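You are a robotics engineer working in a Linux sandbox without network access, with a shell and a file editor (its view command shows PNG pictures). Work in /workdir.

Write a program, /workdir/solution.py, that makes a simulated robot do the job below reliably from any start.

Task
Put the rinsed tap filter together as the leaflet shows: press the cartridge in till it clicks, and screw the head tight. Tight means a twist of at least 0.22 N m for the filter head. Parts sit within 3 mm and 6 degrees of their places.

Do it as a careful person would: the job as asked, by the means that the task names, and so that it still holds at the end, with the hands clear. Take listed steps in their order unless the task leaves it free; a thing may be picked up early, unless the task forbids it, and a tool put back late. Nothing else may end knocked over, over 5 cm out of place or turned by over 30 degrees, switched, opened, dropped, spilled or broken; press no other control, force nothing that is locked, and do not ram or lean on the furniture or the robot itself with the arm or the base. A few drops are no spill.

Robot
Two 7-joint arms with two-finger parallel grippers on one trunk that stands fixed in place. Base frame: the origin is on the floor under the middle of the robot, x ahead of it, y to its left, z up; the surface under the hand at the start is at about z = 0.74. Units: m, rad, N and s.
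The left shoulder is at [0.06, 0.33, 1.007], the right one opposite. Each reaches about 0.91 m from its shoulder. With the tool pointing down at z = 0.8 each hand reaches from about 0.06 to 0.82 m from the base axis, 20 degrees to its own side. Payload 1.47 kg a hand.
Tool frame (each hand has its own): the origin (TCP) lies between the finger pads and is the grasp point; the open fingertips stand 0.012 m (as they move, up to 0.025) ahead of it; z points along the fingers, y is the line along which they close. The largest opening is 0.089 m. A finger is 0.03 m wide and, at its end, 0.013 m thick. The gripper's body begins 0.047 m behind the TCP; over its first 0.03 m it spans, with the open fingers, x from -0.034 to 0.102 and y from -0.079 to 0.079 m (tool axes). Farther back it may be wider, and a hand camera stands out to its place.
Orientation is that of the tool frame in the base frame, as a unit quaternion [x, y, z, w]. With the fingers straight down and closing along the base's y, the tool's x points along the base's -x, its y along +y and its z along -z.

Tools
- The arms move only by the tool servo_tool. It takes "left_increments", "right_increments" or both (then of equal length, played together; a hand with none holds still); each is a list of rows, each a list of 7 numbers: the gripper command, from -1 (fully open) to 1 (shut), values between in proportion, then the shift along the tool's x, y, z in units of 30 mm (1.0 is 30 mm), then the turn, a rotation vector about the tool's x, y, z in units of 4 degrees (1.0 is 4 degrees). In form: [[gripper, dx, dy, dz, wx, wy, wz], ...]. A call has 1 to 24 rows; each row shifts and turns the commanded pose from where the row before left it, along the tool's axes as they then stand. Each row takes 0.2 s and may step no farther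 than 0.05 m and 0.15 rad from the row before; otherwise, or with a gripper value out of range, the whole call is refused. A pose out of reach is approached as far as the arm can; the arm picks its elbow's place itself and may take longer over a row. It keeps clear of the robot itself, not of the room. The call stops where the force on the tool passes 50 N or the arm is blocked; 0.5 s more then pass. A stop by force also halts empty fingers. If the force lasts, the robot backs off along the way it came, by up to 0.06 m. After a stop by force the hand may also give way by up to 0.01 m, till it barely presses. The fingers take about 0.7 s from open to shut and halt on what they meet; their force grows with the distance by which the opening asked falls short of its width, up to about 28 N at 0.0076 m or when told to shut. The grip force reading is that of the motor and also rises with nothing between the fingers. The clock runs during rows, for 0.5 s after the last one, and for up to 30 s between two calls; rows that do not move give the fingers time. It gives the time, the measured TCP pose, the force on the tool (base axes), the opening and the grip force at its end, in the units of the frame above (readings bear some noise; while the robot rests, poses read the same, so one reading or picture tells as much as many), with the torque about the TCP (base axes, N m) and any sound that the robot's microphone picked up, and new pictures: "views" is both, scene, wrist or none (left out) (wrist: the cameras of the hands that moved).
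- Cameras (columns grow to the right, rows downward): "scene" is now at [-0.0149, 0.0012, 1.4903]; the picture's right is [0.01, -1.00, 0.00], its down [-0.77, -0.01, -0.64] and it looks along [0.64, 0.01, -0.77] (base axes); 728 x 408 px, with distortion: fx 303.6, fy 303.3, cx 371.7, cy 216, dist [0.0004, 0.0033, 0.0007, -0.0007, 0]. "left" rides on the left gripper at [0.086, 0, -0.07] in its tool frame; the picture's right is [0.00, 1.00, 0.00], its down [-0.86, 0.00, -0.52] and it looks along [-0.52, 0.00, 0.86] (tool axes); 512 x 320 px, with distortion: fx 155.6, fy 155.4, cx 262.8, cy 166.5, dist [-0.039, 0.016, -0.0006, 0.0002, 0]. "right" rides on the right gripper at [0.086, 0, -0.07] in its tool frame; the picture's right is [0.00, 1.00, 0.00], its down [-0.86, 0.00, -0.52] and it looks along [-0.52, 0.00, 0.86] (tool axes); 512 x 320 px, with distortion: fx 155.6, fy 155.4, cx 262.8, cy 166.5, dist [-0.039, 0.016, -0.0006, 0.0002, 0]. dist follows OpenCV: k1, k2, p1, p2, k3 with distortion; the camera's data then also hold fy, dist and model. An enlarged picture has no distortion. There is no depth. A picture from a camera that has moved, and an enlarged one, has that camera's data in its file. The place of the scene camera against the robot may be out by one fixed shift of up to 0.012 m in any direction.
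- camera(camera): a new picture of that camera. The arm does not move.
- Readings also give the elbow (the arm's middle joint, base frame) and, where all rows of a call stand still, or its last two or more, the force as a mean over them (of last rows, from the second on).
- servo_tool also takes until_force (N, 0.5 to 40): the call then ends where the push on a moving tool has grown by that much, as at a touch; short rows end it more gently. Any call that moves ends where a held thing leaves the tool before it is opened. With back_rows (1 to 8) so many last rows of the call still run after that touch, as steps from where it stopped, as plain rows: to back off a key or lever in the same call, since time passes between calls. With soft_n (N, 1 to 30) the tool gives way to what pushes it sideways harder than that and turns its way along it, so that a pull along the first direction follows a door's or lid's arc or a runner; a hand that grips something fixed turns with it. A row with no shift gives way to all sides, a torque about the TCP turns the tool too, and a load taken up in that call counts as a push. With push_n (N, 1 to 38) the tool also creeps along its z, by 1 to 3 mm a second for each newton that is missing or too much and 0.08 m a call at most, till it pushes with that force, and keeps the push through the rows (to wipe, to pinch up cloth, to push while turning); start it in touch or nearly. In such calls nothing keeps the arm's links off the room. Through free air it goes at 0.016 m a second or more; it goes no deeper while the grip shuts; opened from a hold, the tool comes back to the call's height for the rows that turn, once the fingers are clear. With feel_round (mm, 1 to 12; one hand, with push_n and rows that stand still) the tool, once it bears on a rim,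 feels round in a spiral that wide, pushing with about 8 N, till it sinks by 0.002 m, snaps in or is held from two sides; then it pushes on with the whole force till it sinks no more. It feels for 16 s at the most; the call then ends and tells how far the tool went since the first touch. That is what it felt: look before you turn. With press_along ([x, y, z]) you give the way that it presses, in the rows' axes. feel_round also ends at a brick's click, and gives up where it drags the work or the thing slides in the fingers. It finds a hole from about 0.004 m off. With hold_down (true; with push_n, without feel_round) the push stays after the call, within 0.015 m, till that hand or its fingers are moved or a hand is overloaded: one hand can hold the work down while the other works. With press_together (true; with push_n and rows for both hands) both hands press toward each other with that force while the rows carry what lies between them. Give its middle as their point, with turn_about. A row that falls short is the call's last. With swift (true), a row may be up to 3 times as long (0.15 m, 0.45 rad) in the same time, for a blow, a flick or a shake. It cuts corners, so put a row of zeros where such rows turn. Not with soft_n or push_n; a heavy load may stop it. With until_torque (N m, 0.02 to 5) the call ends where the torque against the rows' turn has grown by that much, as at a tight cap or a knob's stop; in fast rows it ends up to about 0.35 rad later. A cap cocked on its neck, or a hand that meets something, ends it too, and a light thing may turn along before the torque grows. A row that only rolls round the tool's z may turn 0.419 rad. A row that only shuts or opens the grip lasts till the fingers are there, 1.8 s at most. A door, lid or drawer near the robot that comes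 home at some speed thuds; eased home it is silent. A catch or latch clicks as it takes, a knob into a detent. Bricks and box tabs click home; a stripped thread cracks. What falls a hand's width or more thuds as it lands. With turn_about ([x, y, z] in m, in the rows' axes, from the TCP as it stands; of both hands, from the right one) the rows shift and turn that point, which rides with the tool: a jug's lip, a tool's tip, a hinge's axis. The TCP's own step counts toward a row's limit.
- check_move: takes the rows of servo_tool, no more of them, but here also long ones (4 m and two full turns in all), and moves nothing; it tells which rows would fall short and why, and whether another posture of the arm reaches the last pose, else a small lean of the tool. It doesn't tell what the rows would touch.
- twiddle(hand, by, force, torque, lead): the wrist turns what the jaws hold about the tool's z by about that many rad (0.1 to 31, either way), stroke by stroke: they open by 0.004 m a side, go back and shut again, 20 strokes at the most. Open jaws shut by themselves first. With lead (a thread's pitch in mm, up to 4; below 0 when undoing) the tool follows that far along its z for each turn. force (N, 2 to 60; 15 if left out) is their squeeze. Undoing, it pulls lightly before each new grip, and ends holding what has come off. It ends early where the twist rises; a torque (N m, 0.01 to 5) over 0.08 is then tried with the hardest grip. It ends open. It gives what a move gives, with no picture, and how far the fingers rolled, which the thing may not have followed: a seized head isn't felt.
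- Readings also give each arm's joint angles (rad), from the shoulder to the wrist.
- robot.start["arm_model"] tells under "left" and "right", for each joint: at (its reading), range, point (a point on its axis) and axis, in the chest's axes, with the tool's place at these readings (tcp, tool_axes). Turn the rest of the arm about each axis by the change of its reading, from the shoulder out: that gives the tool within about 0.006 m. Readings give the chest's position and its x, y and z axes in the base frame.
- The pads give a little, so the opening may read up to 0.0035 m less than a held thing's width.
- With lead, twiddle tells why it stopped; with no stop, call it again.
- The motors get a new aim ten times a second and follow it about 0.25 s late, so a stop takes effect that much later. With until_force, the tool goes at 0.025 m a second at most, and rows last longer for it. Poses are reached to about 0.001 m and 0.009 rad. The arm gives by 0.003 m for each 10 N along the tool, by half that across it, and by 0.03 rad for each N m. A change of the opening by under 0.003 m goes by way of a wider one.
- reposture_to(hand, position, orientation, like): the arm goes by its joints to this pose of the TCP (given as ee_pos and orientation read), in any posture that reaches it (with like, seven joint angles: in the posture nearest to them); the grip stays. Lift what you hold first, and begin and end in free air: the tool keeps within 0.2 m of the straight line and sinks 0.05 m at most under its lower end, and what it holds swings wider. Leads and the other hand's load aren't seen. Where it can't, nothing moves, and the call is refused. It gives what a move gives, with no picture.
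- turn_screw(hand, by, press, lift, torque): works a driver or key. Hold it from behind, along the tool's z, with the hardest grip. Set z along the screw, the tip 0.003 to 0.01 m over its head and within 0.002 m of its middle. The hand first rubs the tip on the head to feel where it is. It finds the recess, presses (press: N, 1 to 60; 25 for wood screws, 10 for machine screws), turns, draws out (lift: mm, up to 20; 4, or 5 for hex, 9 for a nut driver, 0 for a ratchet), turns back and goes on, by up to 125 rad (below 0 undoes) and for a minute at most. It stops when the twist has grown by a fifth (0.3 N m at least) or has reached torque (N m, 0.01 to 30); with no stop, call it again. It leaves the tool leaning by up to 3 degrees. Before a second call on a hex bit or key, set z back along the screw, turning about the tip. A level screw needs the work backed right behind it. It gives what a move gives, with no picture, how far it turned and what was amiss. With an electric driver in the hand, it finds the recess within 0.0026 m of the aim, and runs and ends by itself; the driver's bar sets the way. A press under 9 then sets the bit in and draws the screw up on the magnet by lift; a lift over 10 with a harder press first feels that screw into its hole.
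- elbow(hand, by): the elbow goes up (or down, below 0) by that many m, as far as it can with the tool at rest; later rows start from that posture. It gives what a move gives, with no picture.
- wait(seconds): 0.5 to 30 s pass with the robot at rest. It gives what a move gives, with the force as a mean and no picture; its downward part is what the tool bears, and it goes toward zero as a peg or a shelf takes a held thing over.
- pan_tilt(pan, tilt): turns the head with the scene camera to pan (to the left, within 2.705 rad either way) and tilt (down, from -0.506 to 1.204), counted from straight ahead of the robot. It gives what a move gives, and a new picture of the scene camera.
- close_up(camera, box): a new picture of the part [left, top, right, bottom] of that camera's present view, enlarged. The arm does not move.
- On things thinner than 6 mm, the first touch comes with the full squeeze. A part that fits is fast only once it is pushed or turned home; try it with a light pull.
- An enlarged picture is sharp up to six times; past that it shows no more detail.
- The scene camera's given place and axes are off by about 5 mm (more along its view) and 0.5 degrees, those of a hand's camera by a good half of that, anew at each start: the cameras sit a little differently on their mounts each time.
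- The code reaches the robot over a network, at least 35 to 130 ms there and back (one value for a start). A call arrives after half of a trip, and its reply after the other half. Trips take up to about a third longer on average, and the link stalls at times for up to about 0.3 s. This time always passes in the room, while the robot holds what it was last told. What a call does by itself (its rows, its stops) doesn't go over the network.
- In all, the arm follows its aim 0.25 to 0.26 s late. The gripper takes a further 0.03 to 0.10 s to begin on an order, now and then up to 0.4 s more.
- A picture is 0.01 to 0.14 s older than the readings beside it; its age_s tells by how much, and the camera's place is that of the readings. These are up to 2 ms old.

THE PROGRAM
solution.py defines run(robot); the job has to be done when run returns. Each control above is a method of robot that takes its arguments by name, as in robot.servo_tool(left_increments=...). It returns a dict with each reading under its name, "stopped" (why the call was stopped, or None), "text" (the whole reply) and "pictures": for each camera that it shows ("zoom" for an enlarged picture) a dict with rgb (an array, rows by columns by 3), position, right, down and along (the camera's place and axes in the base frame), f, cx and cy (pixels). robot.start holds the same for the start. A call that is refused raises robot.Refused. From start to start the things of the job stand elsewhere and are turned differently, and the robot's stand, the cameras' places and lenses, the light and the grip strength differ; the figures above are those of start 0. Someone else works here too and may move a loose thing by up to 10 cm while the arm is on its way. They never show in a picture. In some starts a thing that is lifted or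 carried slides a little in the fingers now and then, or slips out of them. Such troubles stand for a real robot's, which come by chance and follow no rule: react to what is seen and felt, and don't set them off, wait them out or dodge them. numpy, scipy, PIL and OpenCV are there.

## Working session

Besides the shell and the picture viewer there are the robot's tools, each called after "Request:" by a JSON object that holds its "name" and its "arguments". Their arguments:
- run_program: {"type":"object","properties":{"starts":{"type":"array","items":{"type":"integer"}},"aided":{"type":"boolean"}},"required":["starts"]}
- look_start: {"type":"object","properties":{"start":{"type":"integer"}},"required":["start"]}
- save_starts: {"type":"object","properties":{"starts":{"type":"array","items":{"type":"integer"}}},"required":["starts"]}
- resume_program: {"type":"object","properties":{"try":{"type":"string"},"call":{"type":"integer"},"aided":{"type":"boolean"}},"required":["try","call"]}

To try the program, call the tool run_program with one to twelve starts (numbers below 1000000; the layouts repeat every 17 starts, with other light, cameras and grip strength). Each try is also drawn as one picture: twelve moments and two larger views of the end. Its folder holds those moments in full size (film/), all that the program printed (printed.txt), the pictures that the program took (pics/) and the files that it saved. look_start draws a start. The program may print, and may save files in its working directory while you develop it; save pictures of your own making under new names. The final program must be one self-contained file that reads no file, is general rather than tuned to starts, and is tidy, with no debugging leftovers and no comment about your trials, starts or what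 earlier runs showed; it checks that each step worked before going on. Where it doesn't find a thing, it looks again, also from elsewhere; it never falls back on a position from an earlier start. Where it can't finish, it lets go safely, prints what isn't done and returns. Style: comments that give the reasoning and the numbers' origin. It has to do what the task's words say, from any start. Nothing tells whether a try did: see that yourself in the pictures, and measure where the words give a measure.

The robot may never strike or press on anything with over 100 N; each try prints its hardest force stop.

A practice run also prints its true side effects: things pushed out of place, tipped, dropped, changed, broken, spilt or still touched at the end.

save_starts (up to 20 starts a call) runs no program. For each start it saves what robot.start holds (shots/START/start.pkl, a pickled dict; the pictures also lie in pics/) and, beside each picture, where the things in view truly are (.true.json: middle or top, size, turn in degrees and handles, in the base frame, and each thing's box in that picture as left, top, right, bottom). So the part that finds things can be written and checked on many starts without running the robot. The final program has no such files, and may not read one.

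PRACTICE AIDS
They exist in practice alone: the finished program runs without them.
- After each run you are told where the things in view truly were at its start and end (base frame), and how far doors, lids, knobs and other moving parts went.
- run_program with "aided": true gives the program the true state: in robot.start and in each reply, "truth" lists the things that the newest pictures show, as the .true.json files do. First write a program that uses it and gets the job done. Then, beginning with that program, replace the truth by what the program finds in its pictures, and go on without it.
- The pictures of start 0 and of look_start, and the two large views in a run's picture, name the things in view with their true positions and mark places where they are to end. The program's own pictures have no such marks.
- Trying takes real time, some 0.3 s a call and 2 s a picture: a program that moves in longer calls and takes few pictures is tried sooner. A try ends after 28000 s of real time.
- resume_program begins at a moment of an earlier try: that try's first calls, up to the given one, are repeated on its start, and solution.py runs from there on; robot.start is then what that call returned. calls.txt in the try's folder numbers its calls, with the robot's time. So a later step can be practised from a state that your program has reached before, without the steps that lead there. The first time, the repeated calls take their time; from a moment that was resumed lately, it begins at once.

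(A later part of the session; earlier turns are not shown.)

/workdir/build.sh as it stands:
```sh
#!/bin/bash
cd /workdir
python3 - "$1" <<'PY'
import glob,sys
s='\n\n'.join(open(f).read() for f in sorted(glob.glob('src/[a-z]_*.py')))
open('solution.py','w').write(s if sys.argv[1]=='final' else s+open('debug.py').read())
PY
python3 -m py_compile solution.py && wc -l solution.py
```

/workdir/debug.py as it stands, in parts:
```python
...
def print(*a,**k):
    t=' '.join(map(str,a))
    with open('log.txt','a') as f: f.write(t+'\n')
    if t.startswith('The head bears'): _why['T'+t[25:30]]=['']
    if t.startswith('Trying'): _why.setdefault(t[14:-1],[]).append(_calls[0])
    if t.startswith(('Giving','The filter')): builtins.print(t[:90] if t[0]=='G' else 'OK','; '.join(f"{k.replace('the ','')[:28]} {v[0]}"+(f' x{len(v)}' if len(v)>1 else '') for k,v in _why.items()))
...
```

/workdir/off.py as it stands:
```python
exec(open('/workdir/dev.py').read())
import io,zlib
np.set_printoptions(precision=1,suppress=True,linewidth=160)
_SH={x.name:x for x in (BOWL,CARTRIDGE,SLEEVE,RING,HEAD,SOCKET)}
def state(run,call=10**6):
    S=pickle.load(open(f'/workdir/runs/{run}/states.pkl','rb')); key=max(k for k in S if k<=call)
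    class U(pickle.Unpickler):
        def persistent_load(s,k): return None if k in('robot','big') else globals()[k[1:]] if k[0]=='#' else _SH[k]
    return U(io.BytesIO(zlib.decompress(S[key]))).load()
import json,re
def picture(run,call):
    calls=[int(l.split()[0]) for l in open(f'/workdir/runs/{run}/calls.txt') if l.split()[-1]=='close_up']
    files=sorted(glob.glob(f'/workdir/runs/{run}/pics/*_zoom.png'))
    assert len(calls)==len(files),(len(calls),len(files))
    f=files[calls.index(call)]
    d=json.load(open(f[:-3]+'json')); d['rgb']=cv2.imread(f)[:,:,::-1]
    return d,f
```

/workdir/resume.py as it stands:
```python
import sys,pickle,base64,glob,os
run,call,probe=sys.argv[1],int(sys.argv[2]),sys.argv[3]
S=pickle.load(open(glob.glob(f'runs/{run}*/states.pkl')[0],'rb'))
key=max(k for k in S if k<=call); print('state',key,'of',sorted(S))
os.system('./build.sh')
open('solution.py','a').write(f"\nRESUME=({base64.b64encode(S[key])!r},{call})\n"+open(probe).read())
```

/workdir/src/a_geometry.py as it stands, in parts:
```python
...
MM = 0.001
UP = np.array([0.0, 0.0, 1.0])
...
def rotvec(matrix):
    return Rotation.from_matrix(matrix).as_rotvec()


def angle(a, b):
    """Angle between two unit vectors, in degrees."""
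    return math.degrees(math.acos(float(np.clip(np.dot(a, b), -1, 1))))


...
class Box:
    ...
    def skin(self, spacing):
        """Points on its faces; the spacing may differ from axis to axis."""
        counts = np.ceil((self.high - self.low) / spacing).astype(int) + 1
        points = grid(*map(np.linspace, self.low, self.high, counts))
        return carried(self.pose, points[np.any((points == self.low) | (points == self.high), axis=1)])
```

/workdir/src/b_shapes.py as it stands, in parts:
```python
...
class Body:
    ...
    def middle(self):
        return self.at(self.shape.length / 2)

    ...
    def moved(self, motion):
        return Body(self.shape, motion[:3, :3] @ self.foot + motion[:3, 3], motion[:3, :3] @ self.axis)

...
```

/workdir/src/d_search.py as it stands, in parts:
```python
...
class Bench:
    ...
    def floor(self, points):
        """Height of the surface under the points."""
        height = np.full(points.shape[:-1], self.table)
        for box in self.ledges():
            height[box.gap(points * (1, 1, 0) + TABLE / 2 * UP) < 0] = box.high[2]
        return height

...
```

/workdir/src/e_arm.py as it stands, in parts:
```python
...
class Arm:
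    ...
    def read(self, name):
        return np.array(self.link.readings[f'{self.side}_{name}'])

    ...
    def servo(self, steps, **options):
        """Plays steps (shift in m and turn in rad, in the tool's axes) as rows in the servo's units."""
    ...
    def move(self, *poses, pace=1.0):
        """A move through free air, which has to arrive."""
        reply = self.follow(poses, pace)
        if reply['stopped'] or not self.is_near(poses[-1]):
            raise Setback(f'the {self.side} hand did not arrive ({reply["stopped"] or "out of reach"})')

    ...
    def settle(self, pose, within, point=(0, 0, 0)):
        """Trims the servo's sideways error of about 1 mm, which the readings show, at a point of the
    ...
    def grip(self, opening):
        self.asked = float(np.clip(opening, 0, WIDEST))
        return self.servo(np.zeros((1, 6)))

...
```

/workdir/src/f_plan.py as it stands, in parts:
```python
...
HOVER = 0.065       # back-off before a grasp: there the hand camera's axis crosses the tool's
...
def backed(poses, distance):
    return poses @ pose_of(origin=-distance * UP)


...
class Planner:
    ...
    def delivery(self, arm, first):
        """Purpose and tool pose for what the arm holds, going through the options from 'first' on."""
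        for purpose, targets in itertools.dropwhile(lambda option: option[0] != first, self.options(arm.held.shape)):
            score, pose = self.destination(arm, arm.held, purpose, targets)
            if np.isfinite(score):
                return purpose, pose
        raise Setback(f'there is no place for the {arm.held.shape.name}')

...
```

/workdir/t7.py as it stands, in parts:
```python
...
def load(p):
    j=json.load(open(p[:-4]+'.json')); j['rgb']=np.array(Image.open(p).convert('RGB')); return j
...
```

Request:
{"name": "run_program", "arguments": {"starts": [250,260,262,264,266], "aided": true}}

```text
start 250: the program ran to its end; ended at 636 s after 327 calls; force stops 0; side effects: none; picture: runs/049_start250/film.png
truly, at the start (base frame, m): mesh sleeve middle [0.447, 0.092, 0.759], turned -93.0 degrees; sealing ring middle [0.56, -0.08, 0.76], turned -90.0 degrees; filter cartridge middle [0.711, 0.049, 0.791], turned -140.0 degrees; filter head middle [0.574, 0.202, 0.778], turned 81.0 degrees; filter bowl middle [0.605, 0.04, 0.782], turned -90.0 degrees; steel plate middle [0.605, 0.04, 0.751], turned -90.0 degrees
truly, at the end (base frame, m): mesh sleeve middle [0.605, 0.04, 0.792], turned 41.0 degrees; sealing ring middle [0.605, 0.04, 0.802], turned -160.0 degrees; filter cartridge middle [0.605, 0.04, 0.798], turned -165.0 degrees; filter head middle [0.605, 0.04, 0.832], turned 53.0 degrees
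OK ring slipped out of fingers 203; T 0.64

start 260: the program ran to its end; ended at 678 s after 346 calls; force stops 0; side effects: none; picture: runs/049_start260/film.png
truly, at the start (base frame, m): mesh sleeve middle [0.642, 0.224, 0.759], turned 177.0 degrees; sealing ring middle [0.51, -0.13, 0.76], turned -90.0 degrees; filter cartridge middle [0.511, -0.246, 0.755], turned -2.0 degrees; filter head middle [0.689, -0.186, 0.773], turned 32.0 degrees; filter bowl middle [0.555, -0.01, 0.782], turned -90.0 degrees; steel plate middle [0.555, -0.01, 0.751], turned -90.0 degrees
truly, at the end (base frame, m): mesh sleeve middle [0.555, -0.01, 0.792], turned -62.0 degrees; sealing ring middle [0.555, -0.009, 0.802], turned -77.0 degrees; filter cartridge middle [0.555, -0.01, 0.798], turned 173.0 degrees; filter head middle [0.555, -0.01, 0.832], turned 98.0 degrees
OK sleeve slipped out of finger 175; ring slipped out of fingers 231; head slipped out of fingers 281; T 0.35

start 262: the program ran to its end; ended at 550 s after 286 calls; force stops 0; side effects: none; picture: runs/049_start262/film.png
truly, at the start (base frame, m): mesh sleeve middle [0.42, -0.106, 0.776], turned -42.0 degrees; sealing ring middle [0.51, -0.18, 0.76], turned -90.0 degrees; filter cartridge middle [0.651, -0.057, 0.791], turned 34.0 degrees; filter head middle [0.488, 0.044, 0.778], turned 68.0 degrees; filter bowl middle [0.555, -0.06, 0.782], turned -90.0 degrees; steel plate middle [0.555, -0.06, 0.751], turned -90.0 degrees
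truly, at the end (base frame, m): mesh sleeve middle [0.555, -0.06, 0.792], turned -39.0 degrees; sealing ring middle [0.555, -0.06, 0.802], turned -155.0 degrees; filter cartridge middle [0.555, -0.06, 0.798], turned 24.0 degrees; filter head middle [0.555, -0.06, 0.832], turned 31.0 degrees
OK fingers missed ring 174; T 0.45

start 264: the program ran to its end; ended at 591 s after 290 calls; force stops 0; side effects: none; picture: runs/049_start264/film.png
truly, at the start (base frame, m): mesh sleeve middle [0.717, 0.062, 0.759], turned -85.0 degrees; sealing ring middle [0.51, -0.18, 0.76], turned -90.0 degrees; filter cartridge middle [0.619, -0.092, 0.791], turned 13.0 degrees; filter head middle [0.468, -0.079, 0.778], turned -158.0 degrees; filter bowl middle [0.555, -0.06, 0.782], turned -90.0 degrees; steel plate middle [0.555, -0.06, 0.751], turned -90.0 degrees
truly, at the end (base frame, m): mesh sleeve middle [0.554, -0.059, 0.792], turned -123.0 degrees; sealing ring middle [0.554, -0.06, 0.802], turned -158.0 degrees; filter cartridge middle [0.555, -0.06, 0.798], turned 60.0 degrees; filter head middle [0.555, -0.06, 0.832], turned 72.0 degrees
OK cartridge slipped out of fin 70; T 0.45

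start 266: the program ran to its end; ended at 603 s after 291 calls; force stops 0; side effects: none; picture: runs/049_start266/film.png
truly, at the start (base frame, m): mesh sleeve middle [0.699, -0.095, 0.786], turned -136.0 degrees; sealing ring middle [0.56, -0.18, 0.76], turned -90.0 degrees; filter cartridge middle [0.516, -0.009, 0.791], turned -127.0 degrees; filter head middle [0.631, 0.04, 0.778], turned 125.0 degrees; filter bowl middle [0.605, -0.06, 0.782], turned -90.0 degrees; steel plate middle [0.605, -0.06, 0.751], turned -90.0 degrees
truly, at the end (base frame, m): mesh sleeve middle [0.605, -0.06, 0.792], turned 155.0 degrees; sealing ring middle [0.605, -0.061, 0.802], turned -172.0 degrees; filter cartridge middle [0.605, -0.06, 0.798], turned -150.0 degrees; filter head middle [0.605, -0.06, 0.832], turned 146.0 degrees
OK fingers missed sleeve 133; fingers missed ring 179; T 0.53
```

```bash
cd /workdir; for r in runs/049_*; do echo == $r; sed -n '/CROOKED/,/INSPECT.*ring/p' $r/log.txt | grep -E "hold|DELIV|Trying|took" | cut -c1-130; done; grep -B7 -A3 "sleeve slipped\|head slipped" runs/049_start260/log.txt | cut -c1-150;  grep -B6 -A2 "missed the sleeve" runs/049_start266/log.txt | cut -c1-150
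```

```text
== runs/049_start250
[202 365s] took ring 52.699999999999996 1.9
Trying again: the ring slipped out of the fingers.
[219 390s] took ring 56.099999999999994 12.7
[220 391s] DELIVER fit right [605.8  40.5 818.8] lean 0 q[ 0.6  0.8  0.   1.3  0.   1.  -0. ]
[223 396s] hold [0.95] foot [ 0.3 -0.8 19. ] axis [ 0.5 -3. ] moved [ 0.5 -0.7 -0.8] 3.0  ERR[ 0.8  1.1 -0.7] truetilt 3 open 0.05
== runs/049_start260
[230 401s] took ring 52.900000000000006 2.1
Trying again: the ring slipped out of the fingers.
[248 425s] took ring 56.2 15.3
[249 426s] DELIVER fit right [555.5 -10.3 821.5] lean 0 q[ 0.6  0.6  0.   1.7  0.   0.9 -0.1]
[252 430s] hold [0.96] foot [-1.3  0.7 21.5] axis [-0.1  1.4] moved [-0.3  0.7 -0.6] 1.5  ERR[-0.5 -0.8 -0.1] truetilt 1 open 0.05
== runs/049_start262
Trying again: the fingers missed the ring.
[190 312s] took ring 56.0 17.4
[191 313s] DELIVER fit right [555.4 -58.9 817.6] lean 0 q[ 0.5  0.5  0.   1.8 -0.   0.8 -0.1]
[194 319s] hold [0.94] foot [-1.4 -0.6 17.8] axis [ 0. -2.] moved [-0.8 -0.6 -0.8] 2.1  ERR[ 0.5  1.  -0.6] truetilt 2 open 0.056 
== runs/049_start264
[195 344s] took ring 56.2 12.7
[196 345s] DELIVER fit right [554.5 -59.4 818.2] lean 0 q[ 0.5  0.5  0.   1.8 -0.   0.8 -0. ]
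[199 350s] hold [0.94] foot [-0.2 -0.5 17.1] axis [ 0.2 -0.4] moved [-0.4 -0.5 -1.6] 0.5  ERR[-0.2  1.  -0.7] truetilt 1 open 0.05
== runs/049_start266
Trying again: the fingers missed the ring.
[196 360s] took ring 55.599999999999994 10.6
[197 362s] DELIVER fit right [605.6 -60.4 818.5] lean 0 q[0.5 0.6 0.  1.6 0.  0.9 0.1]
[200 367s] hold [0.97] foot [ 0.5  0.4 13.9] axis [-0.2 -0.3] moved [ 0.3  0.5 -5.5] 0.3  ERR[ 1.2 -0.  -0.3] truetilt 0 open 0.05
[200 367s] DELIVER fit right [605.2 -60.  813. ] lean 0 q[0.5 0.6 0.  1.6 0.  0.9 0.1]
[203 370s] hold [0.96] foot [ 0.4  0.2 13.9] axis [-0.3 -0.2] moved [-0.2 -0.2  0. ] 0.1  ERR[ 0.9  0.4 -0.4] truetilt 0 open 0.05
[169 314s]   feel False z824.8 miss[-0.1 -0.2 -0.6] rot[-0.4 -0.3  0.4] F[ 0.4  0.2 -0.3]
[170 315s] took sleeve 38.4 27.8
[170 315s] FORCED
[171 316s] DELIVER stand left [600.2 219.8 824.5] lean 0 q[0.2 0.4 0.  1.9 0.  0.8 0.1]
[174 319s] hold [0.49, 0.75, 0.18, 0.28] foot [ -1.7  -1.7 123.7] axis [ 0.2 -0.6] moved [-1.  -1.6 38.6] 0.9  ERR[0.3 0.8 0.3] truetilt 0 open 0.0 22
[174 319s] DELIVER stand left [600.7 216.9 863. ] lean 1 q[ 0.2  0.4  0.   1.9 -0.   0.9  0. ]
[175 322s]    !! servo_tool stopped in row 1 (left hand): the held thing left the tool; the commanded pose is now the measured one
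Trying again: the sleeve slipped out of the fingers.
[179 328s] spot sleeve True [0.21, 0.72, 0.72, 0.7, 0.69] sleeve mid[601.8 225.9 775.6] tilt0.8  ERR[ 2.8  3.9 -0.4] truetilt 0
[179 328s] spot ring True [0.68] ring mid[ 506.6 -131.7  762.5] tilt7.4  ERR[-3.4 -1.7  2.5] truetilt 0
[179 328s] spot head True [0.91] head mid[ 688.6 -188.7  772. ] tilt11.8  ERR[-0.4 -2.7 -1. ] truetilt 11
--
[275 469s]   feel False z784.2 miss[ 1.  -0.1  1.3] rot[ 0.1 -0.3 -0.2] F[-0.6 -0.6  0.3]
[277 470s]   settle miss[-0.1  0.5  0.2] rot[-0.1  0.1  0.1] F[ 0.7 -0.4  0.7]
[278 471s]   feel False z781.3 miss[0.1 0.2 1.3] rot[0.3 0.  0. ] F[-0.6  0.2 -0.8]
[279 473s] took head 56.0 27.0
[279 473s] FORCED
[280 474s] DELIVER stand right [ 580.7 -139.8  787.1] lean 0 q[ 0.4  0.5  0.   1.9 -0.   0.7 -0.1]
[281 478s]    !! servo_tool stopped in row 10 (right hand): the held thing left the tool; the commanded pose is now the measured one
Trying again: the head slipped out of the fingers.
[285 484s] spot head True [0.1, 0.84, 0.77, 0.76, 0.8] head mid[ 641.1 -190.8  781.3] tilt81.0  ERR[-7.9 -0.8  6.3] truetilt 18
[285 484s] GRASP head right [ 636.4 -191.2  790.6] lean 25 q[0.1 0.8 0.  1.5 0.4 1.1 0.3]
[289 498s] examine right [0.48, 0.83, 0.36, 0.39, 0.43] head mid[ 649.4 -190.3  774.2] tilt19.2  ERR[ 0.4 -0.3 -0.8] truetilt 18 | from bowl [  90.4 -
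[123 243s] spot head True [0.92] head mid[631.4  38.9 776.7] tilt0.3  ERR[ 0.4 -1.1 -1.3] truetilt 0
[123 243s] GRASP sleeve right [ 661.  -160.2  834.7] lean 1 q[ 0.3  0.7  0.   1.5 -0.   1.   0.1]
[127 250s] examine right [0.79] sleeve mid[ 661.9 -160.5  786. ] tilt0.4  ERR[ 1.9 -0.5  0. ] truetilt 0 | from bowl [  56.3 -100.5   -5.1]
[129 255s]   feel False z837.4 miss[ 0.2  1.1 -1. ] rot[0.2 0.3 0. ] F[-0.2  0.2  0.9]
[131 256s]   settle miss[ 0.5 -0.3  1. ] rot[ 0.3 -0.4  0. ] F[ 0.2 -0.1 -0.2]
[132 257s]   feel False z834.0 miss[-0.7 -1.2 -1.4] rot[-0.2  0.4  0. ] F[ 0.1 -0.6 -0.1]
Trying again: the fingers missed the sleeve.
[137 265s] spot sleeve True [0.05, 0.66, 0.66, 0.58, 0.58] sleeve mid[ 607.4 -123.2  785.3] tilt0.5  ERR[ 1.4 -0.2 -0.7] truetilt 0
[137 265s] spot ring True [0.67] ring mid[ 561.5 -179.6  760.7] tilt3.5  ERR[1.5 0.4 0.7] truetilt 0
```

```bash
cd /workdir; grep -n "misfits\|itertools" src/*.py | cut -c1-150; cat > t14.py <<'E'
exec(open('off.py').read())
j=state('047_start250',172); arm=j.arms[0]
print('held axis',np.degrees(arm.held.axis))
p,pose=j.planner.delivery(arm,'fit')
b=arm.held.moved(pose)
print(p,pose[:3,3]*1000,'lean',angle(pose[:3,2],-UP),'ring',b.middle*1000,'tilt',angle(b.axis,UP),'lowest ring',b.skin()[:,2].min()*1000,'floor',j.bench.floor(b.middle[None])*1000)
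E
python3 t14.py
```

```text
src/a_geometry.py:14:import itertools
src/f_plan.py:202:        for purpose, targets in itertools.dropwhile(lambda option: option[0] != first, self.options(arm.held.shape)):
src/g_job.py:24:        self.misfits = 0                # how often it has failed to go in from the present grasp
src/g_job.py:239:        arm.held, self.planner.failed, self.misfits = in_hand(seen, arm.pose), [], 0
src/g_job.py:290:            self.misfits += 1
src/g_job.py:314:            purpose, pose = self.planner.delivery(arm, 'fit' if self.misfits < 3 else 'stand')
held axis [  2.  -12.8 -55.8]
leave [640.8 -80.4 772.4] lean 0.0 ring [640.  -80.  759.6] tilt 13.07166186707621 lowest ring 751.3010073553819 floor [749.3]
```

```bash
cd /workdir; tail -14 runs/049_start260/calls.txt; cat > p18.py <<'E'
def probe(job):
    arm=min(job.arms,key=lambda a:np.linalg.norm(a.pose[:3,3]-job.bench.bowl.foot))
    g=backed(arm.pose,-HOVER)
    arm.move(g,pace=0.3); arm.settle(g,0.7*MM); arm.grip(0)
    p0=arm.pose; builtins.print(p0[:3,3]*1000,arm.opening,arm.read('grip_force'))
    out=[]
    for i in range(22):
        r=arm.servo([[0,0,0,0,0,0.03],[0]*6],**({'views':'wrist'} if i%3==0 else {}))
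        t=[x.get('yaw') for x in r.get('truth',[]) if x['name']=='filter head'] if i%3==0 else ''
        out.append('%.0f:%.2f%s%s'%(np.degrees(rotvec(p0[:3,:3].T@arm.pose[:3,:3])[2]),arm.read('moment')[2],t,r.get('heard') or ''))
        if r.get('heard') or r['stopped']: break
    builtins.print(' '.join(out))
    arm.grip(0.075); arm.move(backed(arm.pose,HOVER),pace=0.5)
E
python3 -c "
import pickle; print(sorted(pickle.load(open('runs/049_start260/states.pkl','rb')))[-4:])"
```

```text
333 657.4 s servo_tool
334 658.4 s servo_tool
335 659.3 s servo_tool
336 660.3 s servo_tool
337 661.3 s servo_tool
338 662.3 s servo_tool
339 663.7 s servo_tool
340 666.1 s servo_tool
341 667.2 s wait
342 667.2 s close_up
343 671.0 s servo_tool
344 672.1 s wait
345 672.2 s close_up
346 678.0 s servo_tool
[304, 316, 322, 339]
```

```bash
cd /workdir; python3 resume.py 049_start260 339 p18.py
```

```text
1722 solution.py
state 339 of [39, 42, 51, 52, 56, 59, 62, 71, 72, 75, 78, 80, 89, 90, 93, 109, 115, 117, 125, 126, 134, 137, 139, 150, 151, 155, 158, 161, 170, 171, 177, 179, 187, 188, 191, 208, 214, 216, 230, 233, 235, 248, 249, 252, 260, 266, 268, 279, 280, 283, 285, 300, 301, 304, 316, 322, 339]
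```

Request:
{"name": "resume_program", "arguments": {"try": "049_start260", "call": 339, "aided": true}}

```text
start 260: the program ran to its end; ended at 599 s after 10 calls; force stops 0; side effects: none; picture: runs/050_start260/film.png
truly, at the start (base frame, m): mesh sleeve middle [0.642, 0.224, 0.759], turned 177.0 degrees; sealing ring middle [0.51, -0.13, 0.76], turned -90.0 degrees; filter cartridge middle [0.511, -0.246, 0.755], turned -2.0 degrees; filter head middle [0.689, -0.186, 0.773], turned 32.0 degrees; filter bowl middle [0.555, -0.01, 0.782], turned -90.0 degrees; steel plate middle [0.555, -0.01, 0.751], turned -90.0 degrees
truly, at the end (base frame, m): mesh sleeve middle [0.585, 0.274, 0.759], turned 15.0 degrees; sealing ring middle [0.554, -0.01, 0.802], turned -69.0 degrees; filter cartridge middle [0.556, -0.011, 0.798], turned 174.0 degrees; filter head middle [0.633, -0.17, 0.778], turned -11.0 degrees; filter bowl middle [0.555, -0.01, 0.782], turned -92.0 degrees; steel plate middle [0.555, -0.01, 0.751], turned -90.0 degrees; tap filter leaflet middle [0.863, -0.113, 0.873], turned -98.0 degrees
[584.6   3.3 836. ] 0.0 22.6
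1:0.01[-11.0] 3:-0.03 5:0.01 7:0.01[-11.0] 8:-0.02
```

```bash
cd /workdir; python3 resume.py 044_start245 204 p18.py >/dev/null
```

```text
(no output)
```

Request:
{"name": "resume_program", "arguments": {"try": "044_start245", "call": 204, "aided": true}}

```text
start 245: the program ran to its end; ended at 439 s after 27 calls; force stops 0; side effects: none; picture: runs/051_start245/film.png
truly, at the start (base frame, m): mesh sleeve middle [0.42, -0.106, 0.776], turned -42.0 degrees; sealing ring middle [0.51, -0.18, 0.76], turned -90.0 degrees; filter cartridge middle [0.651, -0.057, 0.791], turned 34.0 degrees; filter head middle [0.488, 0.044, 0.778], turned 68.0 degrees; filter bowl middle [0.555, -0.06, 0.782], turned -90.0 degrees; steel plate middle [0.555, -0.06, 0.751], turned -90.0 degrees
truly, at the end (base frame, m): sealing ring middle [0.555, -0.06, 0.802], turned -100.0 degrees; filter head middle [0.555, -0.06, 0.832], turned 45.0 degrees; filter bowl middle [0.555, -0.06, 0.782], turned -92.0 degrees; steel plate middle [0.555, -0.06, 0.751], turned -90.0 degrees; tap filter leaflet middle [0.854, -0.008, 0.873], turned -107.0 degrees
[554.2 -58.9 841.8] 0.056 23.0
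1:0.23[49.0] 3:0.43 5:0.47 6:0.58[48.0] 7:0.72 9:0.77 11:0.76[46.0] 12:0.76 14:0.55 16:0.53[45.0] 19:0.38 20:0.45 22:0.38[45.0] 24:0.34 25:0.34 27:0.31[45.0] 29:0.31 30:0.43 32:0.54[45.0] 33:0.73 35:0.54 37:0.59[45.0]
```

```bash
cd /workdir; ./build.sh
```

```text
1722 solution.py
```

Request:
{"name": "run_program", "arguments": {"starts": [261,263,265,267,268,269,270,271,272,273,274,275], "aided": true}}

```text
start 261: the program ran to its end; ended at 533 s after 273 calls; force stops 0; side effects: none; picture: runs/052_start261/film.png
truly, at the start (base frame, m): mesh sleeve middle [0.44, -0.1, 0.759], turned 95.0 degrees; sealing ring middle [0.56, -0.13, 0.76], turned -90.0 degrees; filter cartridge middle [0.605, 0.138, 0.791], turned 91.0 degrees; filter head middle [0.753, 0.083, 0.768], turned 169.0 degrees; filter bowl middle [0.605, -0.01, 0.782], turned -90.0 degrees; steel plate middle [0.605, -0.01, 0.751], turned -90.0 degrees
truly, at the end (base frame, m): mesh sleeve middle [0.605, -0.01, 0.792], turned 62.0 degrees; sealing ring middle [0.605, -0.01, 0.802], turned -167.0 degrees; filter cartridge middle [0.605, -0.01, 0.798], turned 78.0 degrees; filter head middle [0.605, -0.01, 0.832], turned 103.0 degrees
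OK T 0.41

start 263: the program ran to its end; ended at 453 s after 207 calls; force stops 0; side effects: none; picture: runs/052_start263/film.png
truly, at the start (base frame, m): mesh sleeve middle [0.703, 0.104, 0.786], turned 164.0 degrees; sealing ring middle [0.56, -0.03, 0.76], turned -90.0 degrees; filter cartridge middle [0.553, -0.119, 0.781], turned 12.0 degrees; filter head middle [0.69, 0.033, 0.778], turned 86.0 degrees; filter bowl middle [0.605, 0.09, 0.782], turned -90.0 degrees; steel plate middle [0.605, 0.09, 0.751], turned -90.0 degrees
truly, at the end (base frame, m): mesh sleeve middle [0.605, 0.091, 0.792], turned -156.0 degrees; sealing ring middle [0.605, 0.09, 0.802], turned -85.0 degrees; filter cartridge middle [0.605, 0.09, 0.798], turned 19.0 degrees; filter head middle [0.605, 0.09, 0.832], turned 67.0 degrees
OK T 0.50

start 265: the program ran to its end; ended at 497 s after 247 calls; force stops 0; side effects: none; picture: runs/052_start265/film.png
truly, at the start (base frame, m): mesh sleeve middle [0.717, -0.044, 0.759], turned -88.0 degrees; sealing ring middle [0.51, -0.03, 0.76], turned -90.0 degrees; filter cartridge middle [0.429, -0.029, 0.781], turned 73.0 degrees; filter head middle [0.45, 0.195, 0.778], turned -83.0 degrees; filter bowl middle [0.555, 0.09, 0.782], turned -90.0 degrees; steel plate middle [0.555, 0.09, 0.751], turned -90.0 degrees
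truly, at the end (base frame, m): mesh sleeve middle [0.555, 0.091, 0.792], turned 130.0 degrees; sealing ring middle [0.555, 0.09, 0.802], turned -89.0 degrees; filter cartridge middle [0.556, 0.09, 0.798], turned 69.0 degrees; filter head middle [0.556, 0.09, 0.832], turned -89.0 degrees
OK fingers missed sleeve 106; T 0.37

start 267: the program ran to its end; ended at 504 s after 253 calls; force stops 0; side effects: none; picture: runs/052_start267/film.png
truly, at the start (base frame, m): mesh sleeve middle [0.447, 0.092, 0.759], turned -93.0 degrees; sealing ring middle [0.56, -0.08, 0.76], turned -90.0 degrees; filter cartridge middle [0.711, 0.049, 0.791], turned -140.0 degrees; filter head middle [0.574, 0.202, 0.778], turned 81.0 degrees; filter bowl middle [0.605, 0.04, 0.782], turned -90.0 degrees; steel plate middle [0.605, 0.04, 0.751], turned -90.0 degrees
truly, at the end (base frame, m): mesh sleeve middle [0.604, 0.04, 0.792], turned 34.0 degrees; sealing ring middle [0.604, 0.04, 0.802], turned -47.0 degrees; filter cartridge middle [0.605, 0.04, 0.798], turned -135.0 degrees; filter head middle [0.605, 0.04, 0.832], turned 49.0 degrees
OK T 0.46

start 268: the program ran to its end; ended at 679 s after 372 calls; force stops 0; side effects: none; picture: runs/052_start268/film.png
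truly, at the start (base frame, m): mesh sleeve middle [0.495, 0.23, 0.759], turned 178.0 degrees; sealing ring middle [0.51, -0.13, 0.76], turned -90.0 degrees; filter cartridge middle [0.642, -0.043, 0.791], turned -84.0 degrees; filter head middle [0.448, 0.039, 0.778], turned 31.0 degrees; filter bowl middle [0.555, -0.01, 0.782], turned -90.0 degrees; steel plate middle [0.555, -0.01, 0.751], turned -90.0 degrees
truly, at the end (base frame, m): mesh sleeve middle [0.555, -0.01, 0.792], turned -10.0 degrees; sealing ring middle [0.554, -0.011, 0.802], turned -21.0 degrees; filter cartridge middle [0.555, -0.01, 0.798], turned -87.0 degrees; filter head middle [0.555, -0.01, 0.832], turned 36.0 degrees
OK sleeve slipped out of finger 86 x2; ring caught on its way in 217 x2; T 0.37

start 269: the program ran to its end; ended at 494 s after 232 calls; force stops 0; side effects: none; picture: runs/052_start269/film.png
truly, at the start (base frame, m): mesh sleeve middle [0.689, 0.096, 0.786], turned -115.0 degrees; sealing ring middle [0.56, -0.13, 0.76], turned -90.0 degrees; filter cartridge middle [0.733, -0.02, 0.781], turned 160.0 degrees; filter head middle [0.675, -0.178, 0.778], turned -77.0 degrees; filter bowl middle [0.605, -0.01, 0.782], turned -90.0 degrees; steel plate middle [0.605, -0.01, 0.751], turned -90.0 degrees
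truly, at the end (base frame, m): mesh sleeve middle [0.605, -0.011, 0.792], turned -120.0 degrees; sealing ring middle [0.605, -0.01, 0.802], turned -81.0 degrees; filter cartridge middle [0.605, -0.01, 0.798], turned 168.0 degrees; filter head middle [0.605, -0.01, 0.832], turned -70.0 degrees
OK fingers missed sleeve 105; T 0.45

start 270: the program ran to its end; ended at 465 s after 225 calls; force stops 0; side effects: none; picture: runs/052_start270/film.png
truly, at the start (base frame, m): mesh sleeve middle [0.384, -0.158, 0.759], turned -88.0 degrees; sealing ring middle [0.51, -0.23, 0.76], turned -90.0 degrees; filter cartridge middle [0.663, -0.024, 0.791], turned -60.0 degrees; filter head middle [0.558, 0.017, 0.778], turned -56.0 degrees; filter bowl middle [0.555, -0.11, 0.782], turned -90.0 degrees; steel plate middle [0.555, -0.11, 0.751], turned -90.0 degrees
truly, at the end (base frame, m): mesh sleeve middle [0.556, -0.11, 0.792], turned -154.0 degrees; sealing ring middle [0.556, -0.11, 0.802], turned -111.0 degrees; filter cartridge middle [0.556, -0.11, 0.798], turned -61.0 degrees; filter head middle [0.555, -0.11, 0.832], turned -59.0 degrees; filter bowl middle [0.555, -0.11, 0.782], turned -92.0 degrees
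OK T 0.40

start 271: the program ran to its end; ended at 574 s after 286 calls; force stops 0; side effects: none; picture: runs/052_start271/film.png
truly, at the start (base frame, m): mesh sleeve middle [0.571, 0.183, 0.759], turned 1.0 degrees; sealing ring middle [0.61, -0.18, 0.76], turned -90.0 degrees; filter cartridge middle [0.67, 0.007, 0.791], turned 81.0 degrees; filter head middle [0.806, -0.052, 0.768], turned 46.0 degrees; filter bowl middle [0.655, -0.06, 0.782], turned -90.0 degrees; steel plate middle [0.655, -0.06, 0.751], turned -90.0 degrees
truly, at the end (base frame, m): mesh sleeve middle [0.655, -0.06, 0.792], turned -163.0 degrees; sealing ring middle [0.654, -0.06, 0.802], turned 25.0 degrees; filter cartridge middle [0.655, -0.06, 0.798], turned 37.0 degrees; filter head middle [0.655, -0.06, 0.832], turned 70.0 degrees
OK fingers missed sleeve 133; T 0.61

start 272: the program ran to its end; ended at 716 s after 404 calls; force stops 0; side effects: none; picture: runs/052_start272/film.png
truly, at the start (base frame, m): mesh sleeve middle [0.702, -0.074, 0.759], turned -92.0 degrees; sealing ring middle [0.51, -0.18, 0.76], turned -90.0 degrees; filter cartridge middle [0.526, 0.173, 0.755], turned -1.0 degrees; filter head middle [0.642, -0.208, 0.778], turned 6.0 degrees; filter bowl middle [0.555, -0.06, 0.782], turned -90.0 degrees; steel plate middle [0.555, -0.06, 0.751], turned -90.0 degrees
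truly, at the end (base frame, m): mesh sleeve middle [0.555, -0.06, 0.792], turned 54.0 degrees; sealing ring middle [0.555, -0.06, 0.802], turned -78.0 degrees; filter cartridge middle [0.555, -0.06, 0.798], turned 95.0 degrees; filter head middle [0.555, -0.06, 0.832], turned -2.0 degrees
OK cartridge slipped out of fin 77; sleeve slipped out of finger 185; sleeve caught on its way in 239; head slipped out of fingers 339; T 0.61

start 273: the program ran to its end; ended at 559 s after 270 calls; force stops 0; side effects: none; picture: runs/052_start273/film.png
truly, at the start (base frame, m): mesh sleeve middle [0.599, 0.181, 0.759], turned -179.0 degrees; sealing ring middle [0.61, -0.18, 0.76], turned -90.0 degrees; filter cartridge middle [0.519, -0.17, 0.781], turned 2.0 degrees; filter head middle [0.524, 0.041, 0.774], turned 141.0 degrees; filter bowl middle [0.655, -0.06, 0.782], turned -90.0 degrees; steel plate middle [0.655, -0.06, 0.751], turned -90.0 degrees
truly, at the end (base frame, m): mesh sleeve middle [0.656, -0.06, 0.792], turned -107.0 degrees; sealing ring middle [0.655, -0.061, 0.802], turned -90.0 degrees; filter cartridge middle [0.655, -0.06, 0.798], turned 9.0 degrees; filter head middle [0.655, -0.06, 0.832], turned 93.0 degrees
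OK sleeve slipped out of finger 91 x3; T 0.41

start 274: the program ran to its end; ended at 644 s after 344 calls; force stops 0; side effects: none; picture: runs/052_start274/film.png
truly, at the start (base frame, m): mesh sleeve middle [0.567, 0.072, 0.786], turned 73.0 degrees; sealing ring middle [0.56, -0.13, 0.76], turned -90.0 degrees; filter cartridge middle [0.76, -0.051, 0.755], turned -91.0 degrees; filter head middle [0.469, -0.011, 0.773], turned 66.0 degrees; filter bowl middle [0.605, -0.01, 0.782], turned -90.0 degrees; steel plate middle [0.605, -0.01, 0.751], turned -90.0 degrees
truly, at the end (base frame, m): mesh sleeve middle [0.604, -0.009, 0.792], turned 54.0 degrees; sealing ring middle [0.604, -0.01, 0.802], turned -15.0 degrees; filter cartridge middle [0.605, -0.009, 0.798], turned 99.0 degrees; filter head middle [0.605, -0.01, 0.832], turned 30.0 degrees
OK cartridge slipped out of fin 57; sleeve caught on its way in 194; ring slipped out of fingers 239; T 0.36

start 275: the program ran to its end; ended at 418 s after 201 calls; force stops 0; side effects: none; picture: runs/052_start275/film.png
truly, at the start (base frame, m): mesh sleeve middle [0.462, 0.182, 0.786], turned 161.0 degrees; sealing ring middle [0.51, -0.08, 0.76], turned -90.0 degrees; filter cartridge middle [0.661, 0.01, 0.791], turned 138.0 degrees; filter head middle [0.416, -0.039, 0.768], turned -60.0 degrees; filter bowl middle [0.555, 0.04, 0.782], turned -90.0 degrees; steel plate middle [0.555, 0.04, 0.751], turned -90.0 degrees
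truly, at the end (base frame, m): mesh sleeve middle [0.555, 0.04, 0.792], turned 135.0 degrees; sealing ring middle [0.555, 0.04, 0.802], turned -84.0 degrees; filter cartridge middle [0.555, 0.04, 0.798], turned 130.0 degrees; filter head middle [0.555, 0.04, 0.832], turned -85.0 degrees
OK T 0.67
```

```bash
cd /workdir; for s in 265 269 271; do echo == $s; grep -B6 -A1 "missed the sleeve" runs/052_start$s/log.txt | grep -E "examine|feel True|spot|Trying" | cut -c1-150; done; echo == 273; grep -E "sleeve|hold|left the tool|thud" runs/052_start273/log.txt | grep -vE "spot|GRASP" | sed -n '1,22p' | cut -c1-165
```

```text
== 265
[96 187s] spot head True [0.86] head mid[448.9 194.6 777.3] tilt0.5  ERR[-1.1 -0.4 -0.7] truetilt 0
[100 195s] examine right [0.78] sleeve mid[620.1 -20.4 786.4] tilt0.1  ERR[ 0.1 -0.4  0.4] truetilt 180 | from bowl [  65.2 -109.4   -5.2]
Trying again: the fingers missed the sleeve.
[110 210s] spot sleeve True [0.0, 0.66, 0.65, 0.69, 0.64] sleeve mid[640.2  71.8 768.7] tilt91.3  ERR[ 13.2   1.8 -17.3] truetilt 180
== 269
[96 188s] spot head True [0.92] head mid[ 673.2 -178.4  777.7] tilt1.5  ERR[-1.8 -0.4 -0.3] truetilt 0
[100 196s] examine left [0.83] sleeve mid[690.2  96.3 785.3] tilt0.5  ERR[ 1.2  0.3 -0.7] truetilt 0 | from bowl [ 84.2 105.1  -5.3]
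Trying again: the fingers missed the sleeve.
[109 210s] spot sleeve True [-0.01, 0.65, 0.65, 0.58, 0.59] sleeve mid[603.6 125.  785.8] tilt0.9  ERR[-0.4  1.  -0.2] truetilt 0
== 271
[121 226s] spot head True [0.92] head mid[804.9 -50.9 768. ] tilt2.4  ERR[-1.1  1.1  0. ] truetilt 0
[126 236s] examine right [0.9] sleeve mid[538.7 160.7 776. ] tilt0.1  ERR[-0.3 -0.3  0. ] truetilt 0 | from bowl [-115.2  220.9  -15.3]
Trying again: the fingers missed the sleeve.
[138 254s] spot sleeve True [0.09, 0.69, 0.52, 0.45, 0.4] sleeve mid[467.9 144.5 775.6] tilt0.7  ERR[-7.1  1.5 -0.4] truetilt 0
== 273
[55 110s] hold [0.88] foot [ 0.2 -0.7 85.9] axis [0.2 1.1] moved [ 0.4  1.1 -1. ] 0.7  ERR[-0.2 -0.7 -0.4] truetilt 1 open 0.029 28.3
[82 150s] examine left [0.81] sleeve mid[598.6 182.3 758.4] tilt90.4  ERR[-0.4  1.3 -0.6] truetilt 90 | from bowl [-56.5 205.7   3.9]
[89 159s] took sleeve 37.8 27.7
[91 166s]    !! servo_tool stopped in row 20 (left hand): the held thing left the tool; the commanded pose is now the measured one
Trying again: the sleeve slipped out of the fingers.
[99 188s] examine left [0.78] sleeve mid[561.8 155.2 758.1] tilt90.0  ERR[ 0.8  1.2 -0.9] truetilt 90 | from bowl [-128.6  222.2    3.4]
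[104 195s] took sleeve 38.4 27.8
[108 202s] hold [0.8] foot [-34.3   0.1  39.5] axis [49.4  0.2] moved [-2.2  0.3 -1. ] 0.7  ERR[ 0.2  0.5 -0.4] truetilt 0 open 0.038 28.0
[119 225s] examine right [0.78] sleeve mid[560.4 159.  775.5] tilt0.3  ERR[ 0.4 -1.  -0.5] truetilt 0 | from bowl [-93.8 220.  -15.4]
[124 231s] took sleeve 38.1 27.4
[126 235s]    !! servo_tool stopped in row 10 (right hand): the held thing left the tool; the commanded pose is now the measured one
Trying again: the sleeve slipped out of the fingers.
[133 254s] examine right [0.83] sleeve mid[573.2 116.1 786. ] tilt0.2  ERR[ 0.2 -0.9  0. ] truetilt 0 | from bowl [-81.1 177.   -4.9]
[137 260s] took sleeve 38.4 27.4
[139 262s]    !! servo_tool stopped in row 1 (right hand): the held thing left the tool; the commanded pose is now the measured one
Trying again: the sleeve slipped out of the fingers.
[153 291s] examine right [0.84] sleeve mid[575.3 115.1 785.7] tilt0.2  ERR[ 0.3 -0.9 -0.3] truetilt 0 | from bowl [-79.  176.2  -5.3]
[157 297s] took sleeve 38.0 28.1
[161 303s] hold [0.84] foot [ 0.6  1.4 85.3] axis [ 0.1 -0.8] moved [ 0.4  0.  -0.1] 0.5  ERR[ 0.5 -0.3 -0.6] truetilt 0 open 0.038 27.7
[180 326s] INSPECT right [0.92, 0.91, 0.85, 0.86] rise 0.4 square True sleeve mid[655.3 -60.  791.3] tilt0.5  ERR[-0.7 -1.  -0.7] truetilt 0 top off [0.9 0.8]
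[199 358s] hold [0.96] foot [ 0.8 -0.  21.9] axis [-0.1  1.1] moved [ 0.7 -1.  -0.2] 1.3  ERR[-0.4 -0.3 -0.4] truetilt 1 open 0.056 12.0
[227 403s] hold [0.8] foot [ 0.8  0.4 36.9] axis [ 0.2 -0. ] moved [ 0.1  0.6 -0.3] 0.2  ERR[-0.4 -0.9 -1.3] truetilt 0 open 0.056 28.1
```

```bash
cd /workdir; ./build.sh final; awk 'length>120' solution.py | wc -l; python3 - <<'E'
import ast,re,collections
s=open('solution.py').read(); t=ast.parse(s)
loads=collections.Counter(n.id for n in ast.walk(t) if isinstance(n,ast.Name) and isinstance(n.ctx,ast.Load))
attrs=collections.Counter(n.attr for n in ast.walk(t) if isinstance(n,ast.Attribute) and isinstance(n.ctx,ast.Load))
for n in ast.walk(t):
    if isinstance(n,(ast.FunctionDef,ast.ClassDef)) and not loads[n.name]+attrs[n.name] and not n.name.startswith('__'): print('unused def',n.name)
    if isinstance(n,ast.Name) and isinstance(n.ctx,ast.Store) and not loads[n.id] and n.id!='_': print('unused name',n.id,n.lineno)
    if isinstance(n,ast.Attribute) and isinstance(n.ctx,ast.Store) and not attrs[n.attr]: print('unused attr',n.attr)
    if isinstance(n,ast.Import):
        for a in n.names:
            if not loads[a.asname or a.name]: print('unused import',a.name)
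    if isinstance(n,ast.FunctionDef):
        used={m.id for m in ast.walk(n) if isinstance(m,ast.Name) and isinstance(m.ctx,ast.Load)}
        for m in ast.walk(n):
            if isinstance(m,ast.Name) and isinstance(m.ctx,ast.Store) and m.id not in used and m.id!='_': print('unused local',n.name,m.id)
        for a in n.args.args:
            if a.arg not in used and a.arg!='self': print('unused arg',n.name,a.arg)
E
grep -n -i -E "truth|open\(|pickle|debug|trial|\brun[s ]|\bstarts?\b|todo|print\(" solution.py | cut -c1-150; cp solution.py final_v1.py
```

```text
1623 solution.py
0
6:hand. Each round of work starts from what is seen: a part that lies is stood up, one that stands is
119:        """How far each ray runs before it meets the box."""
134:    """A body of revolution. The outline runs round its half section, counter-clockwise:
143:        run = unit(self.next - self.corners)
156:        run = self.next - self.corners
163:                share = (r * run[:, 0] + z * run[:, 1]) / (run ** 2).sum(axis=1)
185:                    run = end - (r, z)
191:                        tangents.append(np.tile(unit(run @ spread), (count, 1)))
328:            # ramp runs from just outside the surroundings' values to just inside the part's.
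528:    amount *= bench.is_open(places, 2 * shape.radius)
539:    return best_of(view, guesses, 4, lambda points: bench.is_open(points, 0))
652:    def is_open(self, points, margin):
722:    def __init__(self, start, side, tool):
723:        model = start['arm_model'][side]
724:        chest = pose_of(np.array(start['chest axes']).T, start['chest position'])
730:        # Keep 0.45 rad from the joints' ends, where the servo starts to swing the elbow round, and
769:        self.robot, self.readings = robot, dict(robot.start)
790:    """One arm with its gripper and camera. Every move starts from the measured pose."""
1483:            print('The cartridge has clicked in.')
1525:                print(f'The head bears a twist of {twist:.2f} N m.')
1573:                print(f'Trying again: {why}.')
1613:            print('The filter is together, with the cartridge pressed home and the head tight.')
1616:            print(f'Giving up: {why}. Not fitted: {", ".join(left)}.')
```

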